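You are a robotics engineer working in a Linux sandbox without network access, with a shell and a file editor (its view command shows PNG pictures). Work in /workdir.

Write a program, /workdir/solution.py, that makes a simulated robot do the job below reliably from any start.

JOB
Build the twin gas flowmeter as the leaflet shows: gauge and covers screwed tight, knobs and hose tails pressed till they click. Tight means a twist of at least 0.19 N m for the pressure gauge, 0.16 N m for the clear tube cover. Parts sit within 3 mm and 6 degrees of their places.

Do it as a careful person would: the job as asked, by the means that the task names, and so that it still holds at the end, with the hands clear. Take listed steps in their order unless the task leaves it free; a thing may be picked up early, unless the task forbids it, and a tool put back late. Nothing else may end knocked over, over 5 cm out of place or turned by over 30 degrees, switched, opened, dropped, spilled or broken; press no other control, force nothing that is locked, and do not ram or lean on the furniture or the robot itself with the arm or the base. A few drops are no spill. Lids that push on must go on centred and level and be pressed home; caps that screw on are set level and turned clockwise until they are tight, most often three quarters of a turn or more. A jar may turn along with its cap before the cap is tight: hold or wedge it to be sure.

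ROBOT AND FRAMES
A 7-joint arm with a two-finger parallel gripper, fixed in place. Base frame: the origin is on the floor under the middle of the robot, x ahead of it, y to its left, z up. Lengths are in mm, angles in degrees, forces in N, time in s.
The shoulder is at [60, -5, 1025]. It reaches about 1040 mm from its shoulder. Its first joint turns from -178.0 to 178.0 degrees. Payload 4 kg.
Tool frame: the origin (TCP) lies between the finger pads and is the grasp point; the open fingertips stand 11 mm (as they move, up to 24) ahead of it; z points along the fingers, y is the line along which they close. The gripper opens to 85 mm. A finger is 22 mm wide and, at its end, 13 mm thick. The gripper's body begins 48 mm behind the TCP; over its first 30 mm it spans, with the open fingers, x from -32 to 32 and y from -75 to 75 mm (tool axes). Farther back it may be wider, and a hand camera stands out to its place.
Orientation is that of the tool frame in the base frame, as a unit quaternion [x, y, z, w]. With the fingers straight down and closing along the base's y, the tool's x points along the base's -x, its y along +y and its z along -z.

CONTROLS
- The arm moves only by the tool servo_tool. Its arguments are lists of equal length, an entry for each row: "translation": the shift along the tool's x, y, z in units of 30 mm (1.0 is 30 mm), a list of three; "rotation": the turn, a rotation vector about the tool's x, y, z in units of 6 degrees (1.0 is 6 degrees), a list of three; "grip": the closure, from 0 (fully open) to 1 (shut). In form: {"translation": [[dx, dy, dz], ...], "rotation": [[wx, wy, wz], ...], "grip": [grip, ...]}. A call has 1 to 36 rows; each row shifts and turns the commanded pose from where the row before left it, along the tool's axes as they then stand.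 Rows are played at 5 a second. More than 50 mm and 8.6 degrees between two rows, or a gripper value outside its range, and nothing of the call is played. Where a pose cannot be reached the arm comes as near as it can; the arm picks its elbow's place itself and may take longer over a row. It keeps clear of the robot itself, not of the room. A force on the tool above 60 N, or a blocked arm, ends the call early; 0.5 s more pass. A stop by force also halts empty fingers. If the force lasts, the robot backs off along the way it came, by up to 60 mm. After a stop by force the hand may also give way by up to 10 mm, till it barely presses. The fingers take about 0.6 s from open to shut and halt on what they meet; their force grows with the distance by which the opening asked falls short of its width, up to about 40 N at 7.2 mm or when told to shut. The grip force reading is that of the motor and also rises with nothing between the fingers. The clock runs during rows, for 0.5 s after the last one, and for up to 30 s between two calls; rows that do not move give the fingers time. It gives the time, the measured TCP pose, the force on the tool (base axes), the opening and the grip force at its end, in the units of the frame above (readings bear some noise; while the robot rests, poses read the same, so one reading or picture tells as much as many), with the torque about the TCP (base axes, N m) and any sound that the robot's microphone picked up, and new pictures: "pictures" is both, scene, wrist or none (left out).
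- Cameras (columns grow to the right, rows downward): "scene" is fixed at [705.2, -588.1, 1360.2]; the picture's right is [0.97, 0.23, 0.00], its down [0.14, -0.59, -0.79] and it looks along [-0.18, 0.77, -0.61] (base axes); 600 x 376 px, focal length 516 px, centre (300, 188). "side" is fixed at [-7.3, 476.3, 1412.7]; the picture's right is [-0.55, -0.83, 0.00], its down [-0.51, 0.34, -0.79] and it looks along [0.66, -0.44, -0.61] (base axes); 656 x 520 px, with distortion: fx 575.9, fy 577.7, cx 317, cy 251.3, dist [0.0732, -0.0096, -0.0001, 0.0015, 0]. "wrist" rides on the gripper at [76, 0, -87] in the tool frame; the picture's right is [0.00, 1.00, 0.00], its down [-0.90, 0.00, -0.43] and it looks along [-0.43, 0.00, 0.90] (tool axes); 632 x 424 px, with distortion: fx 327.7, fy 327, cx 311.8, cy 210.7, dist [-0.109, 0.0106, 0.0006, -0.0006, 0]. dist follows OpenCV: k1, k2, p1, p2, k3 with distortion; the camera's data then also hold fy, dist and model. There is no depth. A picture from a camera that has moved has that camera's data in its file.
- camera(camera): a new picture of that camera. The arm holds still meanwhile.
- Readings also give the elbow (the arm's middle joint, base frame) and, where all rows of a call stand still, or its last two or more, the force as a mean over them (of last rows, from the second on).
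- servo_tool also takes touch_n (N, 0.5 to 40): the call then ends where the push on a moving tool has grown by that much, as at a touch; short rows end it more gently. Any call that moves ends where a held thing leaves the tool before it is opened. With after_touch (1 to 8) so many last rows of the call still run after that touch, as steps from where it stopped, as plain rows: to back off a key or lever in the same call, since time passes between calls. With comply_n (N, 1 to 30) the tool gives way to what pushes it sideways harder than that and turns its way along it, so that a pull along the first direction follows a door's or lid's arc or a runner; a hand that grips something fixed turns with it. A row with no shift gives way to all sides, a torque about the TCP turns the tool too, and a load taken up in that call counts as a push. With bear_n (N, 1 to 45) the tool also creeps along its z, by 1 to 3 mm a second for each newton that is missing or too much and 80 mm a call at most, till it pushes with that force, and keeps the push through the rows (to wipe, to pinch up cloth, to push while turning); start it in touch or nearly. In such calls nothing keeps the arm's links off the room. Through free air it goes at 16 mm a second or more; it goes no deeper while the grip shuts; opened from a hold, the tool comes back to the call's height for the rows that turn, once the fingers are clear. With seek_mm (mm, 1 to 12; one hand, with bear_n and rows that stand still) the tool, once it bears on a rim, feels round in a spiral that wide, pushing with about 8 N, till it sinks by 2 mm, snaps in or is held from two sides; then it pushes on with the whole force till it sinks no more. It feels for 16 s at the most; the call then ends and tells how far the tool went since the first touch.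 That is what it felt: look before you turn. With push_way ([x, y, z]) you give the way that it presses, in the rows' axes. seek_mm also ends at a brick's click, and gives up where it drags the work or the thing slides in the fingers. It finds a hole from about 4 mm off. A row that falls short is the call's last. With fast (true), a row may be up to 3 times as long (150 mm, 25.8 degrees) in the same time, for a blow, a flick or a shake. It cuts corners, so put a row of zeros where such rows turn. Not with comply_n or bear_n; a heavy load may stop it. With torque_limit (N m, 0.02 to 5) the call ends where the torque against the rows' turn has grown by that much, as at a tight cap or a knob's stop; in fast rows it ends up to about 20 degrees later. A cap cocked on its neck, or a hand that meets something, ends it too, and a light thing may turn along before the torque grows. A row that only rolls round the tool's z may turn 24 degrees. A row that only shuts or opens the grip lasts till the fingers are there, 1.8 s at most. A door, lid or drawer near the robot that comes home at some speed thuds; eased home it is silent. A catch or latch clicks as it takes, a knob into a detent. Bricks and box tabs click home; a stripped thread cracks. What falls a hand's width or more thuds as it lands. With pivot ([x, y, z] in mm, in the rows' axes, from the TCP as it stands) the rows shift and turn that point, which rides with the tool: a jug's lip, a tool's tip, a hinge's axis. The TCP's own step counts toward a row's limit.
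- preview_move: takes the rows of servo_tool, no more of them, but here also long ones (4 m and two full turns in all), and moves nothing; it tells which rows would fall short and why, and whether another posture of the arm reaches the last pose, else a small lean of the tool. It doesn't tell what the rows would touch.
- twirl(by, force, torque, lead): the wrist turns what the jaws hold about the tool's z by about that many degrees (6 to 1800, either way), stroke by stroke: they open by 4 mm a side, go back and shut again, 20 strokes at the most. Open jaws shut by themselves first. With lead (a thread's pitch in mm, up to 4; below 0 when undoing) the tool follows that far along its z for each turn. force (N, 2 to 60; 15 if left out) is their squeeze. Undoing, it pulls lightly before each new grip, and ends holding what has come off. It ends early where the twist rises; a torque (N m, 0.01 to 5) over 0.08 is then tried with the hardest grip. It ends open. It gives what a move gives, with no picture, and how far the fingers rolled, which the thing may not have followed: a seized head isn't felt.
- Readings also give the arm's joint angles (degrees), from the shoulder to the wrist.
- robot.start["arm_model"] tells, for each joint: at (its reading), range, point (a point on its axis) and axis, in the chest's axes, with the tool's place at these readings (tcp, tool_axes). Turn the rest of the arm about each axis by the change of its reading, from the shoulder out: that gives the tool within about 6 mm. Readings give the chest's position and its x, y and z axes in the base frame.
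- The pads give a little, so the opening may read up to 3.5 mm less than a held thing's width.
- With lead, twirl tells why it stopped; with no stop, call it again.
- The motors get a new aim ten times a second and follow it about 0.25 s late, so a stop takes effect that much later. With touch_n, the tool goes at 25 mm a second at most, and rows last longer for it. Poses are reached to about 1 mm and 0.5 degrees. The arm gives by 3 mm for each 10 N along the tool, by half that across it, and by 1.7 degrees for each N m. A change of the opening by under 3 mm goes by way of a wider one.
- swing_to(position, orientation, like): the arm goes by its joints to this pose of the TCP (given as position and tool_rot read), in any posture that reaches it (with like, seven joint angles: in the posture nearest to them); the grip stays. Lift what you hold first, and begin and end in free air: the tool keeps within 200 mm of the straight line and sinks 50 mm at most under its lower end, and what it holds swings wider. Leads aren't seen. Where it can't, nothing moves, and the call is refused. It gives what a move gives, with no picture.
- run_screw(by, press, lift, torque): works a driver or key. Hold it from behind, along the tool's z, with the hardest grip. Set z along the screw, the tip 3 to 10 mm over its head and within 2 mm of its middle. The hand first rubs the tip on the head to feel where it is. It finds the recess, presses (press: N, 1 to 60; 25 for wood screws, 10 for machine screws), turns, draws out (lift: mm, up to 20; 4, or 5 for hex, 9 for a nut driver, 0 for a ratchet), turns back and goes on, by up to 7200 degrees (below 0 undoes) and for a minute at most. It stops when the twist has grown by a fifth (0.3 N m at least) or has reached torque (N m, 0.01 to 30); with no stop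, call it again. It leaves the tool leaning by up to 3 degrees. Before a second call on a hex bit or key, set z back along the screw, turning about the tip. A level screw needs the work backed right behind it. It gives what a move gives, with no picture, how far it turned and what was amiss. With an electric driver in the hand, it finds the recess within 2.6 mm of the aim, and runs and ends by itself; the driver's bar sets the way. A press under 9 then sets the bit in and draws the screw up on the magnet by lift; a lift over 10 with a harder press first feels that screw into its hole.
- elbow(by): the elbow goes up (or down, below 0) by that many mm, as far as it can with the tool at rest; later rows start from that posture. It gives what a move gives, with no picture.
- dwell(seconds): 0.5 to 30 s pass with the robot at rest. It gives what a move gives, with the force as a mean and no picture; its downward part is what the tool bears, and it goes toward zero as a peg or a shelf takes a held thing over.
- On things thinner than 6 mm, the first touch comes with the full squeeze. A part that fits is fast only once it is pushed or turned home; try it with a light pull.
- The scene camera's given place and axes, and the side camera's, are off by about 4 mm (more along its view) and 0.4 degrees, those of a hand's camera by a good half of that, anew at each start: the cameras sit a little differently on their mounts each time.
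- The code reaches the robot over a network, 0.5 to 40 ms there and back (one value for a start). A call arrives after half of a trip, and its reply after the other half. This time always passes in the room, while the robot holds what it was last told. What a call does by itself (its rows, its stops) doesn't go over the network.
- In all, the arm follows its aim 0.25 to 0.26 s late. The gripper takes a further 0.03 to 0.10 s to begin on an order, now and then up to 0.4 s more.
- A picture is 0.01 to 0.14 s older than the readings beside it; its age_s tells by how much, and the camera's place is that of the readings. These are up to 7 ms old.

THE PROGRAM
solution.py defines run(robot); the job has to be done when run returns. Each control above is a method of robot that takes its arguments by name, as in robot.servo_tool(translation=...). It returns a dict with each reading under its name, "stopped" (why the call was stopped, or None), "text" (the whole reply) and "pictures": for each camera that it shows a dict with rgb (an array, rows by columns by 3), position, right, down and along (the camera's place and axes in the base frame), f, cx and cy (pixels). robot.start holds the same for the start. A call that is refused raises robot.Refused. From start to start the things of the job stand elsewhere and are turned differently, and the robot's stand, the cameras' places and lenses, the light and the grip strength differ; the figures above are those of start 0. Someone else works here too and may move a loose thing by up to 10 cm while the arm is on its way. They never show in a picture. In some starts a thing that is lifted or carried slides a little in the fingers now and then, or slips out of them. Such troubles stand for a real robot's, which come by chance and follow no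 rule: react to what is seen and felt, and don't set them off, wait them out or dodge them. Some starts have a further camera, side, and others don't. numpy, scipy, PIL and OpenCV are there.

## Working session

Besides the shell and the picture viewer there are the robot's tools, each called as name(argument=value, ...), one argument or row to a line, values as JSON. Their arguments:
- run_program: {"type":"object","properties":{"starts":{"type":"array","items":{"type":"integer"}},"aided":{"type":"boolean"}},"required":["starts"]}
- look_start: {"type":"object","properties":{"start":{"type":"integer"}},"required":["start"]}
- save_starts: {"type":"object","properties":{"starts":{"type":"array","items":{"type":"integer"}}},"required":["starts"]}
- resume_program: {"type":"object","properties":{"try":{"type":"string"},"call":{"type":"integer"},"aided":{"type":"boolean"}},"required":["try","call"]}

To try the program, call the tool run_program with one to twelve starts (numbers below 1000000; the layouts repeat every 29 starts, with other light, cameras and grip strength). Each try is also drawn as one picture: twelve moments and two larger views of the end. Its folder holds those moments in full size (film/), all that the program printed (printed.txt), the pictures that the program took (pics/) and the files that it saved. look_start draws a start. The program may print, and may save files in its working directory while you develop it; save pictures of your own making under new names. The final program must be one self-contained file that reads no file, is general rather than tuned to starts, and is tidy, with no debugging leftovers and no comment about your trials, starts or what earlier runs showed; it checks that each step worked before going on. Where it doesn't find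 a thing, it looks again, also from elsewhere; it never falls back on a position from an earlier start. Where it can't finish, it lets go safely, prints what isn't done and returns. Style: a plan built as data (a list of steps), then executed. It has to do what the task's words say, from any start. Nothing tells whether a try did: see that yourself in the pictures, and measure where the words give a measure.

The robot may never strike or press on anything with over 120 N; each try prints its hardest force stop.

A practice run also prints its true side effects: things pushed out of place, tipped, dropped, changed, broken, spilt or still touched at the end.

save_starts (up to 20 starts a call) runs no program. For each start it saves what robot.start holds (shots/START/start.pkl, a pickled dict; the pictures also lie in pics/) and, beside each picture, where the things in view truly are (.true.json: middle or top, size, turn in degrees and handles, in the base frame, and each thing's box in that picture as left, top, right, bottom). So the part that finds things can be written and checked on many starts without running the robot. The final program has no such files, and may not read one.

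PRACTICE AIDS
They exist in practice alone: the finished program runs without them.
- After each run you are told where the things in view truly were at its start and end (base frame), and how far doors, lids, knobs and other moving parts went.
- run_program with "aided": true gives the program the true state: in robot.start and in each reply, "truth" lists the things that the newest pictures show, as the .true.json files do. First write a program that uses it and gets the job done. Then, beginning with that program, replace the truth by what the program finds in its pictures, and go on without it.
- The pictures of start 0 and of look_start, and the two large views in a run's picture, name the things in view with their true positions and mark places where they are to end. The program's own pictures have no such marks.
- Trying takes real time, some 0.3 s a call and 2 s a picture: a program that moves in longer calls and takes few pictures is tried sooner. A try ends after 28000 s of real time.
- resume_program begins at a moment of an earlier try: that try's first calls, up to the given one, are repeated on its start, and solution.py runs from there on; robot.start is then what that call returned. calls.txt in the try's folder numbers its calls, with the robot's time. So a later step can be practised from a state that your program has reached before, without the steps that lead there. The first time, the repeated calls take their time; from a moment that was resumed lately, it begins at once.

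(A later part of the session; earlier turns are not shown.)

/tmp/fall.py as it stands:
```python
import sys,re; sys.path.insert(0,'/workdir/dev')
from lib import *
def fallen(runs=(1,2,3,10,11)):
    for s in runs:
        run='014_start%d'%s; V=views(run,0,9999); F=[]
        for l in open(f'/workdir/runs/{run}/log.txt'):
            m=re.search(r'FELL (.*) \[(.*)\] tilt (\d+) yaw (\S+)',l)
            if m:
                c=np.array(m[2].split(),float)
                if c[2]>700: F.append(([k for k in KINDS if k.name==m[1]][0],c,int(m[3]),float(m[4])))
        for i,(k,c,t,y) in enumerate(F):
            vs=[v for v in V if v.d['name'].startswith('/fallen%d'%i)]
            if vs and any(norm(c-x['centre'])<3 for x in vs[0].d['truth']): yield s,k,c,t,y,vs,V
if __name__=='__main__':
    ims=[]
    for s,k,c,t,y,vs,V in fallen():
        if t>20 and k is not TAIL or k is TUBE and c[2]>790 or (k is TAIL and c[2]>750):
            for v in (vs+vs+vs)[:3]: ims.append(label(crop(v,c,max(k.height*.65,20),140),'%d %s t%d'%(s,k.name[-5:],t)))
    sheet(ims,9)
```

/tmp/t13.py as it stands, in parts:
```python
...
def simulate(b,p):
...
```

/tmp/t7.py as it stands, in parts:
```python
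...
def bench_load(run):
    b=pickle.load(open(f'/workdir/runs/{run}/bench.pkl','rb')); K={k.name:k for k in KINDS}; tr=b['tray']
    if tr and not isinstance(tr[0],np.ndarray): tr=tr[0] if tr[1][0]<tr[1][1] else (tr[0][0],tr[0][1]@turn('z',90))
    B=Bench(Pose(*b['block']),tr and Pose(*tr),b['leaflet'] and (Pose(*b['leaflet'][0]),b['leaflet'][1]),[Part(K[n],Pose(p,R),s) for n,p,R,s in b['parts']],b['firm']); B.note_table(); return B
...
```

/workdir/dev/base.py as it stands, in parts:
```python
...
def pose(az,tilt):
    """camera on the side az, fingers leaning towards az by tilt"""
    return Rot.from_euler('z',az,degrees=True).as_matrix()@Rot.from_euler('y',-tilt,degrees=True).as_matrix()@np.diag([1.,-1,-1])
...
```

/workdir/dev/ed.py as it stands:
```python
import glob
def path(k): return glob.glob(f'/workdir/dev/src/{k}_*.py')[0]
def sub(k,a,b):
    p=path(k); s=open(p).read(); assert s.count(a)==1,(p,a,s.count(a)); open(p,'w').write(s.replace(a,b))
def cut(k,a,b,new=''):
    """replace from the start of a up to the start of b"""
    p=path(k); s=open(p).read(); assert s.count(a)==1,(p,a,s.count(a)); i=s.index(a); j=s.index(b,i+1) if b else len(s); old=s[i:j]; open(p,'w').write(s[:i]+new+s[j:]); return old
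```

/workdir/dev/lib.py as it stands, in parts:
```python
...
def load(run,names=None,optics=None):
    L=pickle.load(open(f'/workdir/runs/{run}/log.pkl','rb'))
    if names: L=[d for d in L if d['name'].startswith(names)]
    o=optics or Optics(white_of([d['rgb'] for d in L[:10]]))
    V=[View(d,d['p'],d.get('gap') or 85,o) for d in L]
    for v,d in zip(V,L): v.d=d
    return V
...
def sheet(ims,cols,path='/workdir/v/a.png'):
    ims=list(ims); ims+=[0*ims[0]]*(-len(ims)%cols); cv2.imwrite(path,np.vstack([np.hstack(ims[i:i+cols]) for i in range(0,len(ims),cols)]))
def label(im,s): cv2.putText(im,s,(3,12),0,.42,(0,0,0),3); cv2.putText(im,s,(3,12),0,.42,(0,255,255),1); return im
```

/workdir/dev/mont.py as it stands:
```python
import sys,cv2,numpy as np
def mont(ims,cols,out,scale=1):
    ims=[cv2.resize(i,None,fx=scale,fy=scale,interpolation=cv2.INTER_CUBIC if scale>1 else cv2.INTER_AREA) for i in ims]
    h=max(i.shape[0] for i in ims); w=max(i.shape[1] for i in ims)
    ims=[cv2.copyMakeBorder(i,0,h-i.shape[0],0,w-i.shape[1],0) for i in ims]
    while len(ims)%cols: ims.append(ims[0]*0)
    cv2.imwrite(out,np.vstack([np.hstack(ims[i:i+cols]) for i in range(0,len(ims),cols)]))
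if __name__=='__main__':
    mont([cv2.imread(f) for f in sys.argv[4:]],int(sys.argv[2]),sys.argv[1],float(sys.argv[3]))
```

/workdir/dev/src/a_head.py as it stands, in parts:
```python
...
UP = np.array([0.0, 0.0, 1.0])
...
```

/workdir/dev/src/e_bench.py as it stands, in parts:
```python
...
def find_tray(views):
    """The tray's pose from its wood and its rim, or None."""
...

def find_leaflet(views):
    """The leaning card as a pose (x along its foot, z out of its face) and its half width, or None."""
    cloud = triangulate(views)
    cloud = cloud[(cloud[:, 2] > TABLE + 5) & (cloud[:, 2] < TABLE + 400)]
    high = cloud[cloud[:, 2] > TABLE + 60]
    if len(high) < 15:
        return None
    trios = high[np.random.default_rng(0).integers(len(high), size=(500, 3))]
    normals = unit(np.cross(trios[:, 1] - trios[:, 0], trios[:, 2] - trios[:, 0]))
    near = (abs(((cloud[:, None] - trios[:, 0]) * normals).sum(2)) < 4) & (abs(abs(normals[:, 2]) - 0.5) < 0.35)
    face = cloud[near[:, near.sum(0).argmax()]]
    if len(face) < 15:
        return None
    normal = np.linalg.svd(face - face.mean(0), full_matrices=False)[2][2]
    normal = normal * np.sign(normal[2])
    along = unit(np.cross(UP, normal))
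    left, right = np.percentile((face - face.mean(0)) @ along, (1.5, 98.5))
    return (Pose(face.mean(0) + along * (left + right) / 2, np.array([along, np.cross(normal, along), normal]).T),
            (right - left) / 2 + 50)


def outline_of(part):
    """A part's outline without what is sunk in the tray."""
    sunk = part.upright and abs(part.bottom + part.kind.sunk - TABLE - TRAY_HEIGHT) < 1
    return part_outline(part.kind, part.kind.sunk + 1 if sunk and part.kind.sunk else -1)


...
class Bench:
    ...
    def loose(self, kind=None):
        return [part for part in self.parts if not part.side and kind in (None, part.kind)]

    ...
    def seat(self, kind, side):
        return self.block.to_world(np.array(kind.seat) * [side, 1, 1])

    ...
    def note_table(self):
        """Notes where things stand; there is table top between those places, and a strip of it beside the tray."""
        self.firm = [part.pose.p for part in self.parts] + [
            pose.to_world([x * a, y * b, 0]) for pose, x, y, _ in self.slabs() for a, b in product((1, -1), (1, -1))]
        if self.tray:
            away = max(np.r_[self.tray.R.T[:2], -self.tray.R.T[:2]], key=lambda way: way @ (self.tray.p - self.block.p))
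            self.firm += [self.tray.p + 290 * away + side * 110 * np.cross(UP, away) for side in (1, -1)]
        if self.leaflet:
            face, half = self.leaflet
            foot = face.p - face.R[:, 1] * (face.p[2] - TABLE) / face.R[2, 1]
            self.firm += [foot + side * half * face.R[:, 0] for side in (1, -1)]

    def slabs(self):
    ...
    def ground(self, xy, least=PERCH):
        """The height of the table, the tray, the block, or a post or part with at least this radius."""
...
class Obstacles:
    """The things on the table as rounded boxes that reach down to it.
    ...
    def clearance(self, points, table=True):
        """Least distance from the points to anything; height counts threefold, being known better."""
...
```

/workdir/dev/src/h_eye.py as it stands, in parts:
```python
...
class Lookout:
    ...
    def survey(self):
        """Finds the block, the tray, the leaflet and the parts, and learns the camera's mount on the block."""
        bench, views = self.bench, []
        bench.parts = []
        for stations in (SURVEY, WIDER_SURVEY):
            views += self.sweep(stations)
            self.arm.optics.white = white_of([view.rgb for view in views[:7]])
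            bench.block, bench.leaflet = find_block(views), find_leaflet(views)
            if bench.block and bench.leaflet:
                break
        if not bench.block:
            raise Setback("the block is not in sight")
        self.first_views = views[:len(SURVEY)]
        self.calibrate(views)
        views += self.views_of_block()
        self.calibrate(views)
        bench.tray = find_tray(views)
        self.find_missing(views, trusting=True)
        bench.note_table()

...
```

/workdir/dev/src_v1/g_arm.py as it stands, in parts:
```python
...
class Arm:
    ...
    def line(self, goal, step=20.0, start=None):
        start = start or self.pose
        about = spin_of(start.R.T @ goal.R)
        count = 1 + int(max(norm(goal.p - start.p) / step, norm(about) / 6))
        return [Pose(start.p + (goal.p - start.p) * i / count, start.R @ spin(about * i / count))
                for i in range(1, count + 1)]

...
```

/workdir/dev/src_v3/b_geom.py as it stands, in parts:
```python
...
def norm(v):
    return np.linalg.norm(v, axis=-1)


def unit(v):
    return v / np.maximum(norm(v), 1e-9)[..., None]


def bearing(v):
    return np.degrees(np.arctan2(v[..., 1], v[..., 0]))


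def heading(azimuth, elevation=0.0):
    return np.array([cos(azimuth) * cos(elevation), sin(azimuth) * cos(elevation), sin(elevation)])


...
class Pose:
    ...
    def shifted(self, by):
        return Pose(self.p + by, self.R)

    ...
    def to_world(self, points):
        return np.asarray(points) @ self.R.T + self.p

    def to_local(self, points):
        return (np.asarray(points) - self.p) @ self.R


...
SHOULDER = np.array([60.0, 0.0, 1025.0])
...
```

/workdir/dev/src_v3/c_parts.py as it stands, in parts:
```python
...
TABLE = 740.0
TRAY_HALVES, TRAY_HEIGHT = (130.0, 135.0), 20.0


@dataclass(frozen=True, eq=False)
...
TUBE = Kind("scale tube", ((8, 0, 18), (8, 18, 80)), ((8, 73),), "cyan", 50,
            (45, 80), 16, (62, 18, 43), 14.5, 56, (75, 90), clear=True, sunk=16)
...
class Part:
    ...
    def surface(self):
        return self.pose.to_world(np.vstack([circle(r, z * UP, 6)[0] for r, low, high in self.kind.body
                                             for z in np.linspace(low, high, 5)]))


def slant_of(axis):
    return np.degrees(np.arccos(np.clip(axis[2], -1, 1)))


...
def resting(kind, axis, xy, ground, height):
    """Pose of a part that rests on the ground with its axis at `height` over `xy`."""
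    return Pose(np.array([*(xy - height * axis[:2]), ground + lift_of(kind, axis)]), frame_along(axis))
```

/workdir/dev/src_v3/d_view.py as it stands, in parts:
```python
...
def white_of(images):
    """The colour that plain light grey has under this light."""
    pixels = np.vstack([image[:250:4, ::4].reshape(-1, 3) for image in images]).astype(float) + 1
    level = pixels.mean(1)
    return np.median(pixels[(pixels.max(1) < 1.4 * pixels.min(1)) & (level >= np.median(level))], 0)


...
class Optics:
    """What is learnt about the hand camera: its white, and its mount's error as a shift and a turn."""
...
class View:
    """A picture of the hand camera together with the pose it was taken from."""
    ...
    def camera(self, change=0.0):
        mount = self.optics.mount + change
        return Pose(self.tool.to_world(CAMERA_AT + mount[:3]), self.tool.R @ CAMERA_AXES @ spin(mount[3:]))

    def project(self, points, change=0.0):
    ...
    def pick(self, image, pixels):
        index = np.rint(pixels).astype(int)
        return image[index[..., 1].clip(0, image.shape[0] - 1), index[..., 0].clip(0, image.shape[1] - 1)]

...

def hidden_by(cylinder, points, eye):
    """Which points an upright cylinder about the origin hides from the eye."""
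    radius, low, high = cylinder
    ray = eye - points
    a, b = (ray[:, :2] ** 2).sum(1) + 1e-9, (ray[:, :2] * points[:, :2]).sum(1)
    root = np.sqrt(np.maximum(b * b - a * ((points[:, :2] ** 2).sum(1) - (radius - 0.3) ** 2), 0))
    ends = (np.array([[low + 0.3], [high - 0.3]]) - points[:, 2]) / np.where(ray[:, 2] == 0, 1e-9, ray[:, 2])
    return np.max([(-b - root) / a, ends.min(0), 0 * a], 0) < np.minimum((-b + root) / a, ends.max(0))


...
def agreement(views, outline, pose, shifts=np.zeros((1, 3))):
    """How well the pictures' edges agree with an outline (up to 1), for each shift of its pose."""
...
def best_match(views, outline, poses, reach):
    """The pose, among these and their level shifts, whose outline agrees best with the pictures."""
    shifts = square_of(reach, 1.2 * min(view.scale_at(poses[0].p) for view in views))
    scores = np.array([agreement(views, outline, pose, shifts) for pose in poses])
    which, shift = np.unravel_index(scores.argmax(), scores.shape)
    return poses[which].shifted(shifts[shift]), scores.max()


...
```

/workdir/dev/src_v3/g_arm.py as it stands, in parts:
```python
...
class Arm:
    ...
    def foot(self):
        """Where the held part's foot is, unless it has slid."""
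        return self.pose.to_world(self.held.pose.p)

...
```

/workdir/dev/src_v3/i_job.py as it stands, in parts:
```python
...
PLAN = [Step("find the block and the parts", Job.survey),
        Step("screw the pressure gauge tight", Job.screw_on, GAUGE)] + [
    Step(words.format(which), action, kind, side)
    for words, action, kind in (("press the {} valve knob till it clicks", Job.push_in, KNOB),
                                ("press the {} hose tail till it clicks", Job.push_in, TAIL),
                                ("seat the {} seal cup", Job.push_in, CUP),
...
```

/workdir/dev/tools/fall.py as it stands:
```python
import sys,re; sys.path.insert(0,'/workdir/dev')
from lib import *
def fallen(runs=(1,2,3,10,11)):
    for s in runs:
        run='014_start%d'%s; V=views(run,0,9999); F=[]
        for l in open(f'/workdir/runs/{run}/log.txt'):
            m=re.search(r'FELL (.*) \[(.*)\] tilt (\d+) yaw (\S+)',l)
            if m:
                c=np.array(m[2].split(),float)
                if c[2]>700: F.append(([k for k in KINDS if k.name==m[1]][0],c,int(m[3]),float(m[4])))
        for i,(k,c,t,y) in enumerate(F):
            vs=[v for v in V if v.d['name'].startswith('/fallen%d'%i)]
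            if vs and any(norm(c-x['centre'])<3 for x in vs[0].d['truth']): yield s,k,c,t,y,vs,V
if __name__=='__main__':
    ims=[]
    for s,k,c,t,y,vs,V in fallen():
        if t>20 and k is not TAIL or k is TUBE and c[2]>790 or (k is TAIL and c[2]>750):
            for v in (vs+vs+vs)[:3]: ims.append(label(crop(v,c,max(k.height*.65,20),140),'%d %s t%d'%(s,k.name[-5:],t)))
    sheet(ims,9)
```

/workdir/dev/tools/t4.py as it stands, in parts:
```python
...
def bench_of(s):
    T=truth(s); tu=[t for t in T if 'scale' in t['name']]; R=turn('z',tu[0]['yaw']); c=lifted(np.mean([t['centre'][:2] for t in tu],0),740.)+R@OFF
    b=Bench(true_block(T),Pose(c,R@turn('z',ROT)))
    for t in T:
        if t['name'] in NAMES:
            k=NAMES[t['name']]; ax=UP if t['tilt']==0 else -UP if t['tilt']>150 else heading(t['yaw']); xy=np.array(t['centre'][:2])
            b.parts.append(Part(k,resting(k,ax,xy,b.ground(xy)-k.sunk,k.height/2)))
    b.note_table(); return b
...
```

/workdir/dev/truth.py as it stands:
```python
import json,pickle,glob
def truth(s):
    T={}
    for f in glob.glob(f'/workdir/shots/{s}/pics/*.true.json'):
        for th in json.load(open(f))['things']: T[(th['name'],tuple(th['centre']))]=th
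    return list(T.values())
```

View /workdir/v/a.png

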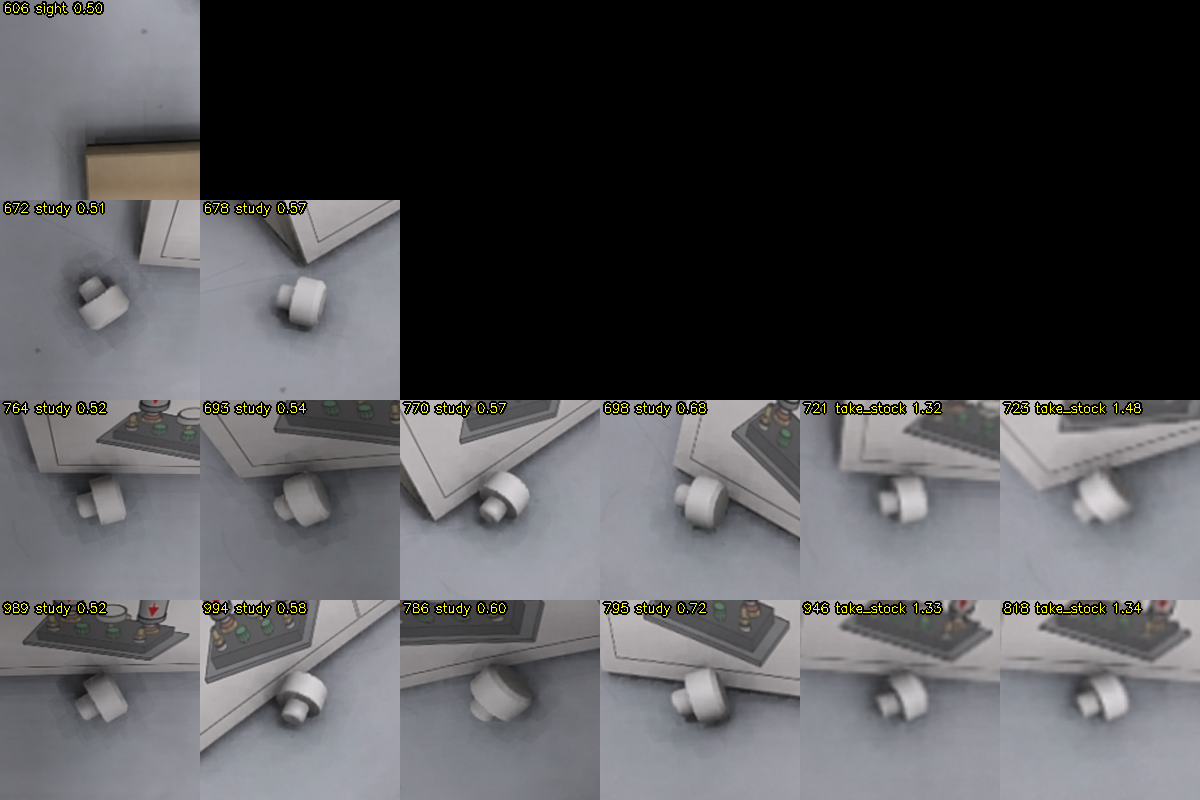

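View /workdir/runs/024_start210/film.png

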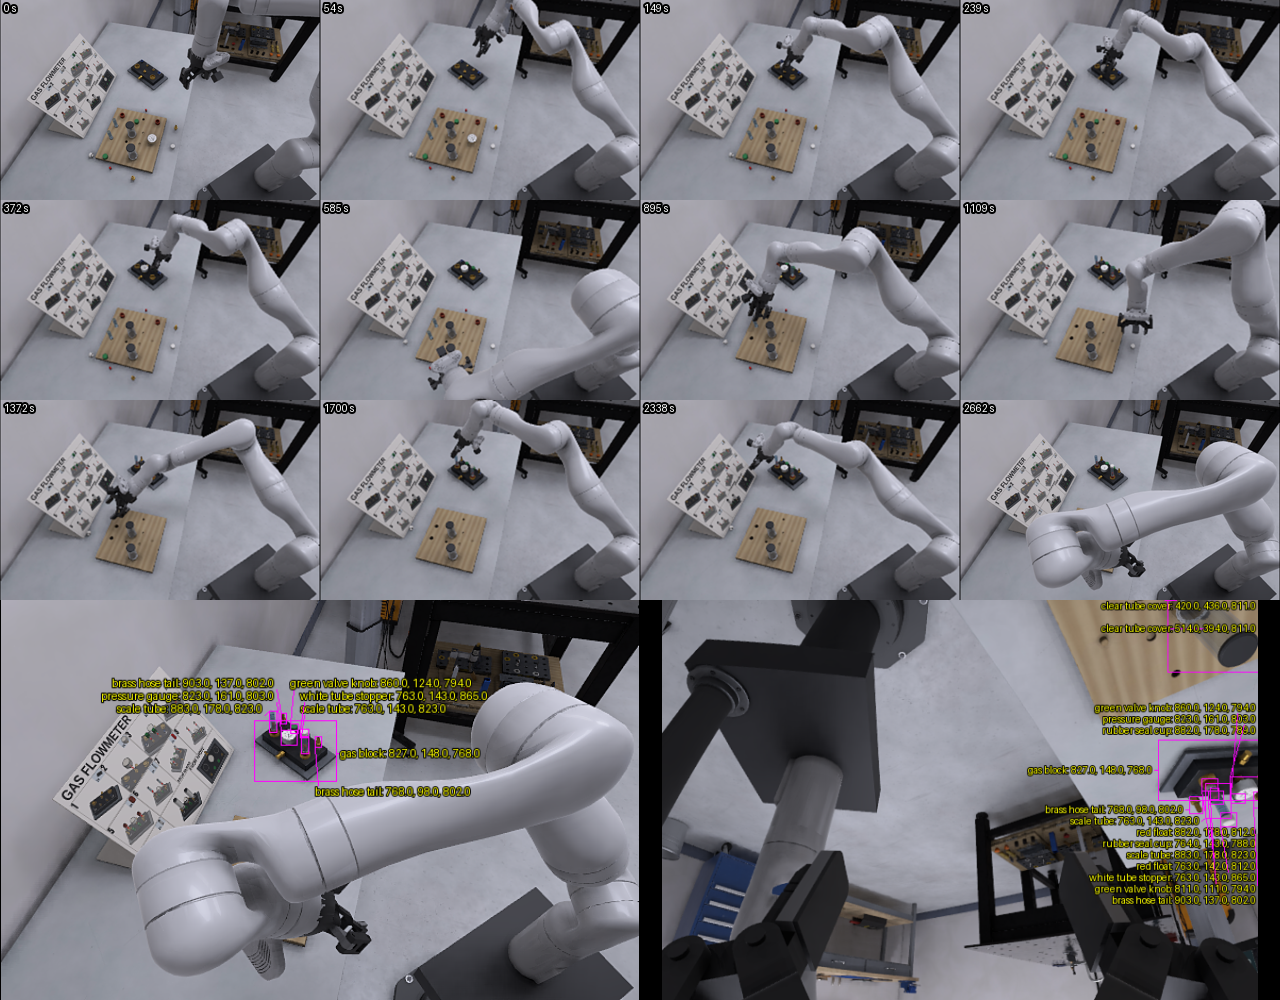

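```bash
cd /workdir/dev; cat /tmp/t7.py /tmp/t4.py; ls -d ../runs/*/bench.pkl | sed 's/.*runs.//; s/.bench.pkl//' | tr '\n' ' '; echo; for r in $(ls -d ../runs/0{18,19,20,21,24}_*); do r=$(basename $r); [ -f ../runs/$r/log.txt ] && ./lg $r 'SETBACK|study' 200 | grep -A3 -E 'no longer|did not close|met something' | grep -v '^--' | sed "s/^/$r /" | cut -c1-190; done | head -70; df -h /workdir | tail -1
```

```text
from fall import *
def bench_load(run):
    b=pickle.load(open(f'/workdir/runs/{run}/bench.pkl','rb')); K={k.name:k for k in KINDS}; tr=b['tray']
    if tr and not isinstance(tr[0],np.ndarray): tr=tr[0] if tr[1][0]<tr[1][1] else (tr[0][0],tr[0][1]@turn('z',90))
    B=Bench(Pose(*b['block']),tr and Pose(*tr),b['leaflet'] and (Pose(*b['leaflet'][0]),b['leaflet'][1]),[Part(K[n],Pose(p,R),s) for n,p,R,s in b['parts']],b['firm']); B.note_table(); return B
def study(b,vs,k,xy):
    fits=b.recognise(vs,k,xy,k.height/2,8+k.height/10,True)
    free=[settle(vs,p,True) for p,_ in fits[:3] if p.slanting]
    return fits,[(p,merit(vs,p)) for p in free]
if __name__=='__main__':
  rng=np.random.default_rng(0); R=[]
  for s,k,c,t,y,vs,V in fallen():
    b=bench_load('014_start%d'%s); t0=time.time()
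    if s==3: b.tray=find_tray([v for v in V if v.d['name'].startswith('/after')])
    fits,free=study(b,vs[:2],k,c[:2]+rng.uniform(-4,4,2))
    f=lambda p,m:'%3.0f/%4.0f %.2f s%+.1f e%.1f'%(slant_of(p.axis),bearing(p.axis),m,sense_of(vs[:2],p),norm(p.middle-c))
    oth=[x for x in fits if x[0].axis@fits[0][0].axis<.9][:1]
    print('%2d %s t%3d'%(s,k.name[-5:],t),'|',f(*fits[0]),'|',*[f(*x) for x in oth],'| free',*[f(*x) for x in sorted(free,key=lambda x:-x[1])[:1]],'%.0fs'%(time.time()-t0),flush=True)
    R.append((s,k.name,c,max(fits[:1]+[(p,m-.06) for p,m in free],key=lambda x:x[1])[0].pose))
  pickle.dump([(s,n,c,P.p,P.R) for s,n,c,P in R],open('/tmp/fallen.pkl','wb'))
from t13 import *
from truth import truth
def bench_of(s):
    T=truth(s); tu=[t for t in T if 'scale' in t['name']]; R=turn('z',tu[0]['yaw']); c=lifted(np.mean([t['centre'][:2] for t in tu],0),740.)+R@OFF
    b=Bench(true_block(T),Pose(c,R@turn('z',ROT)))
    for t in T:
        if t['name'] in NAMES:
            k=NAMES[t['name']]; ax=UP if t['tilt']==0 else -UP if t['tilt']>150 else heading(t['yaw']); xy=np.array(t['centre'][:2])
            b.parts.append(Part(k,resting(k,ax,xy,b.ground(xy)-k.sunk,k.height/2)))
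    b.note_table(); return b
b=bench_load('015_start9'); T=truth(9); tu=[t for t in T if 'scale' in t['name']]; R=turn('z',tu[0]['yaw'])
OFF=R.T@(b.tray.p-lifted(np.mean([t['centre'][:2] for t in tu],0),740.)); ROT=90*round((bearing(b.tray.R[:,0])-tu[0]['yaw'])/90)
if __name__=='__main__':
  for s in map(int,sys.argv[1:]):
    b=bench_of(s); o=[]; t0=time.time()
    for st in PLAN[1:]:
        if not b.loose(st.kind): o.append('none'); continue
        p=max(b.loose(st.kind), key=lambda p: p.upright * 500 + norm(p.pose.p - b.seat(st.kind, -st.side)) - norm(p.pose.p - b.seat(st.kind, st.side)))
        if not(p.upright and plan_fitting(b,p,st.side)):
            r=simulate(b,p); o.append(st.kind.name[-5:]+':'+re.sub(r'az-?\d+ ','',r)+('' if plan_fitting(b,p,st.side) else ' NOFIT'))
        p.pose=Pose(b.seat(st.kind,st.side),np.eye(3)); p.side=st.side
    print(s,*o,'%.0fs'%(time.time()-t0),flush=True)
012_start0 013_start18 013_start25 013_start4 013_start5 013_start7 013_start9 014_start1 014_start10 014_start11 014_start2 014_start3 014_start8 015_start18 015_start25 015_start4 015_start5 015_start7 015_start9 016_start31 016_start32 016_start35 016_start38 016_start39 016_start41 016_start43 016_start44 016_start45 016_start46 016_start50 016_start57 018_start58 018_start59 018_start66 018_start69 018_start71 018_start77 018_start78 018_start80 018_start81 018_start82 018_start84 018_start85 021_start101 021_start103 021_start105 021_start107 021_start112 021_start88 021_start91 021_start92 021_start94 021_start96 021_start97 021_start98 022_start116 022_start118 022_start119 022_start124 022_start128 022_start129 022_start131 022_start133 023_start118 023_start119 023_start124 023_start129 023_start131 023_start135 023_start137 023_start138 023_start139 023_start142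 024_start203 024_start204 024_start205 024_start206 024_start207 024_start208 024_start209 024_start210 024_start211 024_start212 024_start213 024_start214 
018_start69  370 #204 /push_in/bring/take/sight SETBACK the valve knob is no longer where it was
018_start69  438 #250 study <knob [424. 487. 769.] s0 err[0.6 -0.6 0.] t0> => <knob [423. 488. 769.] s0 err[0.3 -0.4 0.] t0> m0.73 (1s)
018_start69  1214 #710 /screw_on SETBACK the tube cover slipped out of the fingers
018_start69  1350 #779 study <cover [696. 64. 801.] s102 err[5.9 7.3 -28.] t45> => <cover [714. 64. 762.] s105 err[24.4 7.4 -67.4] t45> m0.23 (6s)
018_start77  862 #519 /push_in/bring/take/sight SETBACK the stopper is no longer where it was
018_start77  968 #580 study <stopper [449. 156. 750.] s0 err[0.6 0.1 -0.2] t0> => <stopper [449. 155. 750.] s0 err[0.8 -0.5 -0.2] t0> m0.57 (1s)
018_start82  860 #476 /drop_in/bring/take/sight SETBACK the float is no longer where it was
018_start82  963 #533 study <float [709. 137. 749.] s0 err[0.4 0.2 -0.1] t0> => <float [709. 138. 749.] s0 err[-0.3 0.9 -0.1] t0> m0.50 (1s)
021_start107  662 #405 /drop_in/bring/take/sight SETBACK the float is no longer where it was
021_start107  742 #461 study <float [373. 507. 749.] s0 err[0.3 -0.4 -0.1] t0> => <float [375. 507. 749.] s0 err[1.6 -0.3 -0.1] t0> m0.39
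024_start205  328 #176 /push_in/bring/take SETBACK the fingers did not close on the valve knob
024_start205  384 #216 study <knob [536. 358. 769.] s0 > => <knob [537. 358. 769.] s0 > m0.74 (1s)
024_start209  349 #195 /push_in/bring/take/sight SETBACK the valve knob is no longer where it was
024_start209  423 #241 study <knob [478. 303. 769.] s0 > => <knob [479. 302. 769.] s0 > m0.77 (1s)
024_start209  811 #481 /drop_in/bring/carry SETBACK the float slipped out of the fingers
024_start209  912 #538 study <float [662. 230. 745.] s90 > => <float [662. 229. 745.] s89 > m0.37
024_start210  1191 #606 /push_in/bring/turn_over/set_out/take/sight SETBACK the stopper is no longer where it was
024_start210  1333 #678 study <stopper [600. 591. 750.] s0 > => <stopper [601. 596. 750.] s90 > m0.48 (1s)
024_start210  1377 #698 study <stopper [651. 510. 750.] s90 > m0.00 (1s)
024_start210  1377 #698 /push_in/bring/turn_over/find_again SETBACK the stopper did not stay where it was put
/dev/vda        252G  8.6G   73G  11% /
```

```bash
cd /workdir/dev; cat > /tmp/t37.py <<'E'
from t13 import *
from truth import truth
import os
print([(t['centre'],t['tilt']) for t in truth(7) if 'stopper' in t['name']])
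rows={}
for f in sorted(glob.glob('/workdir/runs/*/bench.pkl')):
    run=f.split('/')[-2]; s=int(run.split('start')[1])
    if run<'015': continue
    try: b=bench_load(run)
    except Exception as e: continue
    if not b.leaflet: rows.setdefault(s%29,[]).append('none'); continue
    face,half=b.leaflet; foot=face.p-face.R[:,1]*(face.p[2]-TABLE)/face.R[2,1]
    rows.setdefault(s%29,[]).append('(%.0f %.0f a%.1f s%.1f h%.0f)'%(*foot[:2],bearing(face.R[:,2]),slant_of(face.R[:,2]),half))
for k in sorted(rows): print(k,*rows[k])
E
cd /tmp; PYTHONPATH=/workdir/dev:/tmp python t37.py; ls /tmp/fall.py /workdir/dev/tools
```

```text
/tmp/fall.py

/workdir/dev/tools:
fall.py
t13.py
t14.py
t18.py
t19.py
t4.py
t7.pyTraceback (most recent call last):
  File "/tmp/t37.py", line 1, in <module>
    from t13 import *
  File "/tmp/t13.py", line 1, in <module>
    from t7 import *
  File "/tmp/t7.py", line 1, in <module>
    from fall import *
  File "/tmp/fall.py", line 2, in <module>
    from lib import *
  File "/workdir/dev/lib.py", line 3, in <module>
    for f in sorted(glob.glob('/workdir/dev/src/*.py')): exec(compile(open(f).read(),f,'exec'))
                                                         ~~~~^^^^^^^^^^^^^^^^^^^^^^^^^^^^^^^^^^
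  File "/workdir/dev/src/a_head.py", line 11, in <module>
    import cv2
ModuleNotFoundError: No module named 'cv2'
```

```bash
cd /workdir/dev; python /tmp/t37.py
```

```text
[([525.0, 592.0, 750.0], 90), ([373.0, 260.0, 750.0], 0)]
0 (781 324 a-136.1 s60.0 h229) (784 342 a-136.1 s61.6 h222) (781 327 a-136.1 s60.1 h234)
1 (799 375 a-138.2 s60.2 h230) (805 382 a-138.8 s61.2 h231) (798 370 a-137.9 s58.4 h233)
2 (733 412 a-145.0 s60.1 h236) (723 405 a-144.4 s58.5 h236) (724 406 a-144.0 s58.9 h235) (739 412 a-144.9 s61.3 h226)
3 (766 422 a-134.1 s60.7 h219) (773 421 a-133.3 s59.8 h229) (765 426 a-133.7 s59.5 h219) (762 419 a-133.6 s59.7 h218)
4 (748 414 a-135.9 s60.1 h232) (743 395 a-135.0 s59.1 h235) (747 409 a-135.1 s60.4 h232)
5 (759 231 a-126.5 s58.3 h211) (778 240 a-126.1 s60.3 h220) (783 234 a-126.0 s59.9 h226)
6 (856 336 a-138.0 s60.9 h219) (844 340 a-137.1 s58.9 h216)
7 (753 471 a-135.6 s61.3 h219) (747 458 a-135.2 s59.5 h219) (747 459 a-136.1 s59.9 h218)
8 (682 433 a-135.3 s61.2 h232) (679 412 a-134.5 s59.7 h220) (680 413 a-135.9 s59.1 h221) (680 422 a-135.3 s60.4 h227)
9 (797 403 a-135.3 s56.2 h232) (785 400 a-133.0 s56.9 h227) (780 418 a-134.7 s60.0 h211) (791 406 a-134.9 s60.0 h230)
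10 (796 383 a-132.3 s60.2 h233) (790 377 a-132.0 s59.7 h231) (800 387 a-133.8 s61.6 h234)
11 (692 378 a-131.2 s60.6 h234) (689 369 a-132.5 s60.6 h239) (689 376 a-131.6 s59.9 h234)
12 (837 274 a-133.9 s57.8 h204) (848 274 a-134.7 s61.7 h211)
13 (742 371 a-141.7 s60.2 h239) (746 375 a-141.3 s60.3 h239) (744 377 a-141.6 s60.0 h236)
14 (770 254 a-129.2 s58.8 h222) (769 265 a-130.4 s60.4 h216)
15 (774 431 a-121.2 s58.0 h219) (780 449 a-125.1 s64.1 h217) (775 436 a-122.1 s59.7 h219)
16 (749 292 a-128.4 s59.1 h217) (769 287 a-127.0 s60.0 h231)
17 (689 354 a-125.5 s59.6 h235) (687 355 a-125.6 s59.7 h233)
18 (809 376 a-143.3 s58.9 h230) (802 376 a-143.2 s59.8 h225)
19 (797 316 a-134.6 s60.5 h231) (788 320 a-133.8 s60.1 h218)
20 (709 356 a-139.0 s59.6 h240) (710 361 a-139.0 s59.9 h235)
21 (783 323 a-137.8 s58.5 h234) (785 320 a-138.2 s59.0 h221)
22 (741 328 a-122.6 s60.0 h230) (736 345 a-121.2 s60.5 h215)
23 (757 359 a-133.4 s59.7 h233) (758 361 a-132.7 s60.7 h233)
24 (747 337 a-136.4 s60.6 h232)
25 (831 318 a-140.2 s59.8 h216) (834 322 a-140.2 s59.6 h215)
26 (739 342 a-138.0 s59.9 h239) (740 340 a-138.6 s60.4 h240)
27 (841 397 a-137.7 s62.4 h218)
28 (733 356 a-134.3 s55.7 h209)
```

```bash
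cd /workdir/dev; cat > /tmp/t38.py <<'E'
from t13 import *
import os
# keep the survey pictures of every run in a small file
os.makedirs('/workdir/v/sv',exist_ok=True)
for f in sorted(glob.glob('/workdir/runs/02[1-4]_*/log.pkl')):
    run=f.split('/')[-2]; out='/workdir/v/sv/%s.pkl'%run
    if not os.path.exists(out):
        try: L=pickle.load(open(f,'rb'))
        except Exception as e: print(run,e); continue
        n=[i for i,d in enumerate(L) if 'views_of_block' in d['name']]
        pickle.dump((L[:n[5]+1],L[-1]['mount']),open(out,'wb'))
def sv(run):
    L,m=pickle.load(open('/workdir/v/sv/%s.pkl'%run,'rb')); o=Optics(white_of([d['rgb'] for d in L[:7]]),m.copy())
    return [View(d,d['p'],d['gap'],o) for d in L]
RUNS=sorted((f.split('/')[-1][:-4] for f in glob.glob('/workdir/v/sv/*.pkl')),key=lambda r:int(r.split('start')[1])%29)
def show(l):
    face,half=l; foot=face.p-face.R[:,1]*(face.p[2]-TABLE)/face.R[2,1]
    return '(%.0f %.0f a%.1f s%.1f h%.0f)'%(*foot[:2],bearing(face.R[:,2]),slant_of(face.R[:,2]),half)
if __name__=='__main__':
  for run in RUNS:
    V=sv(run); print(int(run.split('start')[1])%29,run,len(V),show(bench_load(run).leaflet),show(find_leaflet(V)),flush=True)
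E
python /tmp/t38.py
```

```text
0 022_start116 16 (784 342 a-136.1 s61.6 h222) (787 320 a-136.1 s59.9 h238)
0 024_start203 16 (781 327 a-136.1 s60.1 h234) (782 326 a-136.2 s60.0 h235)
1 024_start204 16 (798 370 a-137.9 s58.4 h233) (803 373 a-138.2 s59.8 h234)
1 021_start88 16 (805 382 a-138.8 s61.2 h231) (807 369 a-138.4 s59.6 h239)
2 023_start118 16 (724 406 a-144.0 s58.9 h235) (726 409 a-145.1 s59.9 h238)
2 022_start118 16 (723 405 a-144.4 s58.5 h236) (726 409 a-145.1 s59.9 h238)
2 024_start205 16 (739 412 a-144.9 s61.3 h226) (731 402 a-145.1 s60.0 h245)
3 024_start206 16 (762 419 a-133.6 s59.7 h218) (780 407 a-133.8 s59.9 h239)
3 022_start119 16 (773 421 a-133.3 s59.8 h229) (779 409 a-133.7 s60.1 h240)
3 023_start119 16 (765 426 a-133.7 s59.5 h219) (776 410 a-134.0 s60.1 h236)
4 021_start91 16 (743 395 a-135.0 s59.1 h235) (747 406 a-135.6 s60.0 h233)
4 024_start207 16 (747 409 a-135.1 s60.4 h232) (748 407 a-135.4 s60.5 h233)
5 021_start92 16 (778 240 a-126.1 s60.3 h220) (776 233 a-126.9 s60.1 h222)
5 024_start208 16 (783 234 a-126.0 s59.9 h226) (791 222 a-126.8 s60.0 h240)
6 024_start209 16 (844 340 a-137.1 s58.9 h216) (851 335 a-137.8 s59.9 h223)
7 021_start94 16 (747 458 a-135.2 s59.5 h219) (765 446 a-135.7 s60.0 h235)
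7 024_start210 16 (747 459 a-136.1 s59.9 h218) (765 449 a-136.2 s60.0 h238)
8 022_start124 16 (679 412 a-134.5 s59.7 h220) (679 420 a-135.0 s60.1 h228)
8 024_start211 16 (680 422 a-135.3 s60.4 h227) (679 420 a-135.1 s60.1 h229)
8 023_start124 16 (680 413 a-135.9 s59.1 h221) (680 419 a-135.0 s60.0 h226)
9 024_start212 16 (791 406 a-134.9 s60.0 h230) (802 397 a-134.7 s60.0 h231)
9 021_start96 16 (780 418 a-134.7 s60.0 h211) (797 403 a-134.8 s59.8 h237)
10 021_start97 16 (790 377 a-132.0 s59.7 h231) (790 380 a-132.3 s59.9 h230)
10 024_start213 16 (800 387 a-133.8 s61.6 h234) (792 377 a-132.2 s59.7 h233)
11 024_start214 16 (689 376 a-131.6 s59.9 h234) (692 368 a-131.4 s59.6 h241)
11 021_start98 16 (689 369 a-132.5 s60.6 h239) (691 370 a-131.6 s59.9 h239)
12 022_start128 16 (848 274 a-134.7 s61.7 h211) (846 270 a-134.1 s60.0 h211)
13 022_start129 16 (746 375 a-141.3 s60.3 h239) (746 367 a-141.5 s60.1 h244)
13 023_start129 16 (744 377 a-141.6 s60.0 h236) (748 365 a-141.5 s60.0 h248)
14 021_start101 16 (769 265 a-130.4 s60.4 h216) (773 252 a-129.4 s60.0 h225)
15 023_start131 16 (775 436 a-122.1 s59.7 h219) (774 431 a-122.7 s59.7 h217)
15 022_start131 16 (780 449 a-125.1 s64.1 h217) (775 431 a-122.7 s59.9 h218)
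16 021_start103 16 (769 287 a-127.0 s60.0 h231) (765 282 a-127.6 s59.5 h232)
17 022_start133 16 (687 355 a-125.6 s59.7 h233) (691 352 a-125.8 s60.0 h237)
18 021_start105 16 (802 376 a-143.2 s59.8 h225) (813 366 a-143.4 s59.9 h239)
20 021_start107 16 (710 361 a-139.0 s59.9 h235) (711 355 a-139.1 s60.2 h241)
21 023_start137 16 (785 320 a-138.2 s59.0 h221) (790 320 a-138.4 s59.8 h224)
23 023_start139 16 (758 361 a-132.7 s60.7 h233) (759 363 a-133.3 s60.3 h234)
25 021_start112 16 (834 322 a-140.2 s59.6 h215) (849 303 a-139.8 s59.8 h238)
26 023_start142 16 (740 340 a-138.6 s60.4 h240) (740 339 a-138.2 s60.0 h240)
```

```bash
cd /workdir/dev; cat > /tmp/t39.py <<'E'
from t38 import *
ims=[]
for run in ['024_start210','022_start128','024_start205','023_start131']:
    V=sv(run); face,half=find_leaflet(V); foot=face.p-face.R[:,1]*(face.p[2]-TABLE)/face.R[2,1]
    xs,ys=np.meshgrid(np.arange(-280,280,1.),np.arange(380,-40,-1.))
    P=foot+xs[...,None]*face.R[:,0]+ys[...,None]*face.R[:,1]
    acc=np.zeros(P.shape); w=np.zeros(P.shape[:2])
    for v in V:
        px=v.project(P); m=v.pick(v.open_sight,px)*(v.camera().to_local(P)[...,2]>50)
        acc+=m[...,None]*v.pick(v.rgb,px); w+=m
    im=np.uint8(acc/np.maximum(w,1)[...,None])[...,::-1].copy()
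    for x in (-half,half,-half+50,half-50): cv2.line(im,(int(x+280),0),(int(x+280),20),(0,0,255),1)
    cv2.line(im,(0,380),(40,380),(0,0,255),1)
    ims.append(label(im,run))
sheet(ims,2)
E
python /tmp/t39.py
```

```text
(no output)
```

View /workdir/v/a.png

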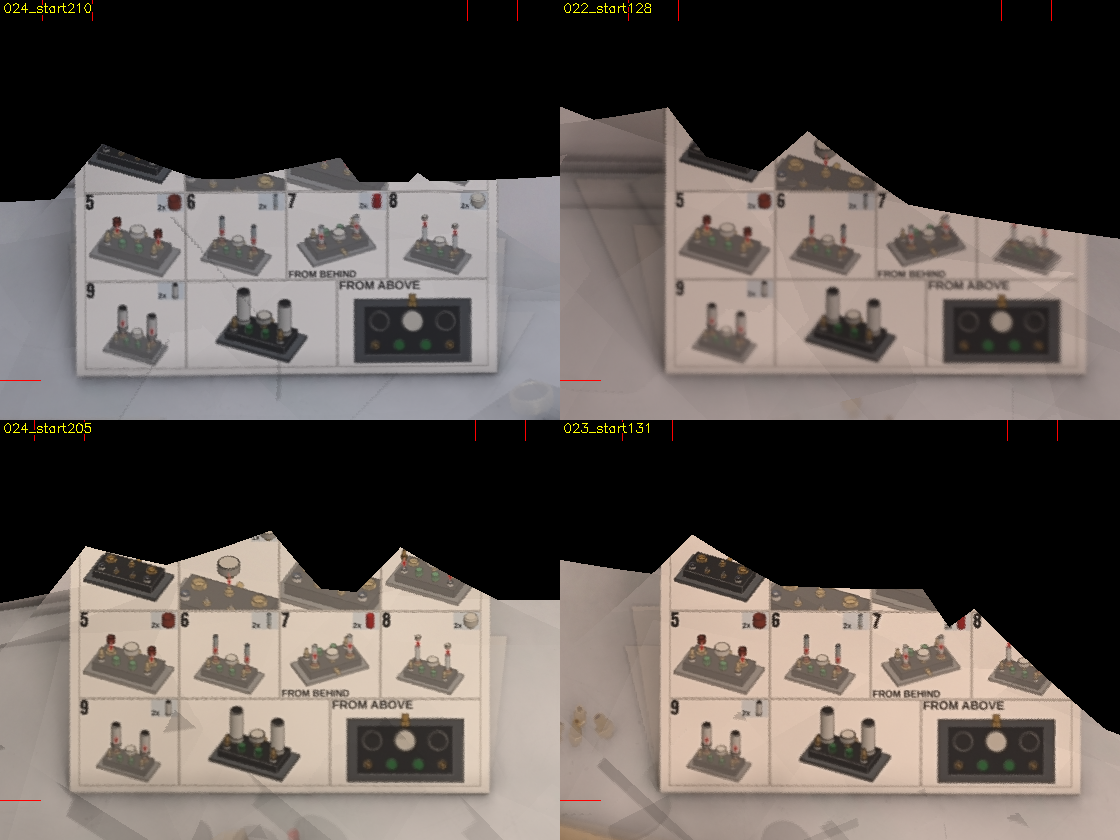

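```bash
cd /workdir/dev; python - <<'E'
from ed import *
sub('c','TRAY_HALVES, TRAY_HEIGHT = (130.0, 135.0), 20.0\n','TRAY_HALVES, TRAY_HEIGHT = (130.0, 135.0), 20.0\nLEAFLET_HALF, LEAFLET_BORDER = 210.0, 9.0\n')
sub('d','''def hidden_by(''','''def leaflet_outline(_eye):
    points = np.array([(side * (LEAFLET_HALF - inset), y, 0.0)
                       for side, inset, y in product((1, -1), (0, LEAFLET_BORDER), range(20, 200, 6))])
    return points, 0 * points + [0, 1, 0]


def hidden_by(''')
cut('e','def find_leaflet(views):','    cloud = triangulate','''def find_leaflet(views):
    """The middle of the leaning card's foot (x along it, z out of its face) and a safe half width, or None."""
''')
cut('e','    along = unit(np.cross(UP, normal))','def outline_of(part)','''    along = unit(np.cross(UP, normal))
    middle, upward = face.mean(0), np.cross(normal, along)
    middle += along * np.percentile((face - middle) @ along, (1.5, 98.5)).mean()
    foot = Pose(middle - upward * (middle[2] - TABLE) / upward[2], np.array([along, upward, normal]).T)
    fit, score = best_match(views, leaflet_outline, [foot.shifted(x * along) for x in np.arange(-70, 70, 1.5)], 0)
    return (fit, LEAFLET_HALF + 3) if score > 0.3 else (foot, LEAFLET_HALF + 45)


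''')
sub('e','''            face, half = self.leaflet
            foot = face.p - face.R[:, 1] * (face.p[2] - TABLE) / face.R[2, 1]
            self.firm += [foot + side * half * face.R[:, 0] for side in (1, -1)]
''','''            self.firm += [self.leaflet[0].to_world([side * LEAFLET_HALF, 0, 0]) for side in (1, -1)]
''')
sub('h','''        bench.tray = find_tray(views)
        self.find_missing''','''        bench.tray, bench.leaflet = find_tray(views), find_leaflet(views) or bench.leaflet
        self.find_missing''')
E
cat > /tmp/t40.py <<'E'
from t38 import *
import lib
G=find_leaflet.__globals__; _bm=G['best_match']; S=[]
def bm(views,outline,poses,reach):
    sc=np.array([agreement(views,outline,p)[0] for p in poses]); i=sc.argmax(); o=sc[abs(np.arange(len(sc))-i)>3]
    S.append('off %.0f score %.2f next %.2f'%(i*1.5-70,sc[i],o.max())); return _bm(views,outline,poses,reach)
G['best_match']=bm
out={}
for run in RUNS:
    V=sv(run); t0=time.time(); l=find_leaflet(V); out[run]=((l[0].p,l[0].R),l[1]); print(int(run.split('start')[1])%29,run,show(l),S[-1],'%.1fs'%(time.time()-t0),flush=True)
pickle.dump(out,open('/workdir/v/leaflets.pkl','wb'))
E
python /tmp/t40.py
```

```text
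0 022_start116 (792 314 a-136.1 s59.9 h213) off 8 score 0.60 next 0.34 1.8s
0 024_start203 (794 314 a-136.2 s60.0 h213) off 17 score 0.67 next 0.39 1.7s
1 024_start204 (813 363 a-138.2 s59.8 h213) off 14 score 0.68 next 0.41 1.9s
1 021_start88 (813 363 a-138.4 s59.6 h213) off 8 score 0.70 next 0.44 1.9s
2 023_start118 (730 403 a-145.1 s59.9 h213) off 6 score 0.66 next 0.39 2.0s
2 022_start118 (730 404 a-145.1 s59.9 h213) off 6 score 0.66 next 0.39 2.0s
2 024_start205 (731 402 a-145.1 s60.0 h213) off 0 score 0.65 next 0.41 1.9s
3 024_start206 (783 404 a-133.8 s59.9 h213) off 5 score 0.68 next 0.40 1.9s
3 022_start119 (784 404 a-133.7 s60.1 h213) off 6 score 0.68 next 0.39 1.9s
3 023_start119 (783 404 a-134.0 s60.1 h213) off 10 score 0.64 next 0.39 2.0s
4 021_start91 (757 396 a-135.6 s60.0 h213) off 14 score 0.67 next 0.42 1.8s
4 024_start207 (757 398 a-135.4 s60.5 h213) off 12 score 0.62 next 0.40 1.7s
5 021_start92 (795 219 a-126.9 s60.1 h213) off 23 score 0.59 next 0.37 1.9s
5 024_start208 (795 219 a-126.8 s60.0 h213) off 5 score 0.64 next 0.38 1.9s
6 024_start209 (865 319 a-137.8 s59.9 h213) off 22 score 0.64 next 0.45 1.6s
7 021_start94 (767 443 a-135.7 s60.0 h213) off 4 score 0.54 next 0.33 1.9s
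7 024_start210 (768 445 a-136.2 s60.0 h213) off 5 score 0.62 next 0.36 2.0s
8 022_start124 (680 420 a-135.0 s60.1 h213) off 0 score 0.58 next 0.32 1.7s
8 024_start211 (679 420 a-135.1 s60.1 h213) off -1 score 0.63 next 0.34 1.8s
8 023_start124 (679 419 a-135.0 s60.0 h213) off -1 score 0.58 next 0.32 1.7s
9 024_start212 (802 396 a-134.7 s60.0 h213) off 0 score 0.59 next 0.35 1.9s
9 021_start96 (803 397 a-134.8 s59.8 h213) off 8 score 0.70 next 0.41 1.9s
10 021_start97 (802 369 a-132.3 s59.9 h213) off 16 score 0.69 next 0.40 1.8s
10 024_start213 (803 368 a-132.2 s59.7 h213) off 14 score 0.73 next 0.43 1.8s
11 024_start214 (697 364 a-131.4 s59.6 h213) off 6 score 0.65 next 0.44 1.9s
11 021_start98 (696 366 a-131.6 s59.9 h213) off 6 score 0.67 next 0.40 1.9s
12 022_start128 (871 245 a-134.1 s60.0 h213) off 35 score 0.56 next 0.40 1.7s
13 022_start129 (748 366 a-141.5 s60.1 h213) off 2 score 0.62 next 0.39 2.0s
13 023_start129 (746 367 a-141.5 s60.0 h213) off -2 score 0.59 next 0.37 2.1s
14 021_start101 (788 240 a-129.4 s60.0 h213) off 20 score 0.63 next 0.38 1.9s
15 023_start131 (798 415 a-122.7 s59.7 h213) off 29 score 0.70 next 0.43 1.7s
15 022_start131 (799 415 a-122.7 s59.9 h213) off 29 score 0.63 next 0.40 1.7s
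16 021_start103 (775 275 a-127.6 s59.5 h213) off 12 score 0.61 next 0.38 2.0s
17 022_start133 (697 347 a-125.8 s60.0 h213) off 8 score 0.65 next 0.37 2.0s
18 021_start105 (819 358 a-143.4 s59.9 h213) off 10 score 0.60 next 0.35 1.8s
20 021_start107 (715 351 a-139.1 s60.2 h213) off 5 score 0.68 next 0.39 2.1s
21 023_start137 (792 317 a-138.4 s59.8 h213) off 4 score 0.61 next 0.36 1.7s
23 023_start139 (770 353 a-133.3 s60.3 h213) off 14 score 0.61 next 0.33 2.0s
25 021_start112 (853 298 a-139.8 s59.8 h213) off 6 score 0.68 next 0.40 2.1s
26 023_start142 (744 335 a-138.2 s60.0 h213) off 6 score 0.69 next 0.37 1.9s
```

```bash
cd /workdir/dev; python - <<'E'
from ed import *
sub('e','if score > 0.3 else (foot, LEAFLET_HALF + 45)','if score > 0.47 else (foot, LEAFLET_HALF + 45)')
E
cat > /tmp/t41.py <<'E'
import re
from t4 import *
LF={}
for run,(p,h) in pickle.load(open('/workdir/v/leaflets.pkl','rb')).items(): LF[int(run.split('start')[1])%29]=(Pose(*p),h)
for f in glob.glob('/workdir/runs/01[68]*/bench.pkl'):
    run=f.split('/')[-2]; s=int(run.split('start')[1])%29
    if s not in LF:
        face,half=bench_load(run).leaflet; LF[s]=(Pose(face.p-face.R[:,1]*(face.p[2]-TABLE)/face.R[2,1]+8*face.R[:,0],face.R),213.)
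def at_step(s,i):
    b=bench_of(s); b.leaflet=LF[s]; b.note_table()
    for n,st in enumerate(PLAN[1:]):
        if not b.loose(st.kind): 
            if n==i: return b,None,st
            continue
        p=max(b.loose(st.kind), key=lambda p: p.upright * 500 + norm(p.pose.p - b.seat(st.kind, -st.side)) - norm(p.pose.p - b.seat(st.kind, st.side)))
        if n==i: return b,p,st
        p.pose=Pose(b.seat(st.kind,st.side),np.eye(3)); p.side=st.side
def case(seed,mode):
    rng=np.random.default_rng(seed)
    while 1:
        s=int(rng.integers(29)); i=int(rng.choice([3,4,9,10,11,12]) if mode!='all' else rng.integers(15)); b,p,st=at_step(s,i)
        if p is None or p.kind is TUBE: continue
        if mode=='lying' and p.upright: continue
        ob=Obstacles(b,[p]); g=b.ground(p.middle[:2])
        xy=p.middle[:2]+rng.uniform(50,100)*heading(rng.uniform(0,360))[:2]
        ax=heading(rng.uniform(0,360)) if p.slanting or mode=='fallen' else p.axis
        q=Part(p.kind,resting(p.kind,ax,xy,g,p.kind.height/2))
        if (b.ground(q.surface()[:,:2])!=g).any() or ob.clearance(q.surface()+2*UP,table=False)<3: continue
        p.pose=q.pose; return s,b,p,st
if __name__=='__main__':
    if sys.argv[1]=='count':
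        print([(s,[(p.kind.name[-5:],round(slant_of(p.axis))) for p in bench_of(s).parts if not p.upright]) for s in range(29) if any(not p.upright for p in bench_of(s).parts)]); sys.exit()
    for seed in eval(sys.argv[2]):
        s,b,p,st=case(seed,sys.argv[1]); t0=time.time(); m=p.middle; room=Obstacles(b,[p]).clearance(p.surface()+2*UP,table=False); sl=slant_of(p.axis)
        r=simulate(b,p); print(seed,'L%d'%s,p.kind.name[-5:],m.round(),'s%.0f r%.0f room%.0f'%(sl,norm((m-SHOULDER)[:2]),room),r,'%.0fs'%(time.time()-t0),flush=True)
E
python /tmp/t41.py count; (python /tmp/t41.py lying 'range(0,120)' > /tmp/m0.txt &  python /tmp/t41.py all 'range(200,400)' > /tmp/m1.txt; wait); wc -l /tmp/m0.txt /tmp/m1.txt; grep -E 'nudge|FAIL|LOOP|\[3' /tmp/m0.txt /tmp/m1.txt | cut -c1-220
```

```text
[(4, [('opper', 90)]), (5, [('opper', 180)]), (6, [('opper', 90)]), (7, [('opper', 90)]), (16, [('opper', 180)]), (28, [('opper', 90)])]
Still running in the background as job /tmp/bash_jobs.1000/da4d7a6873c6 (pid 9861).
```

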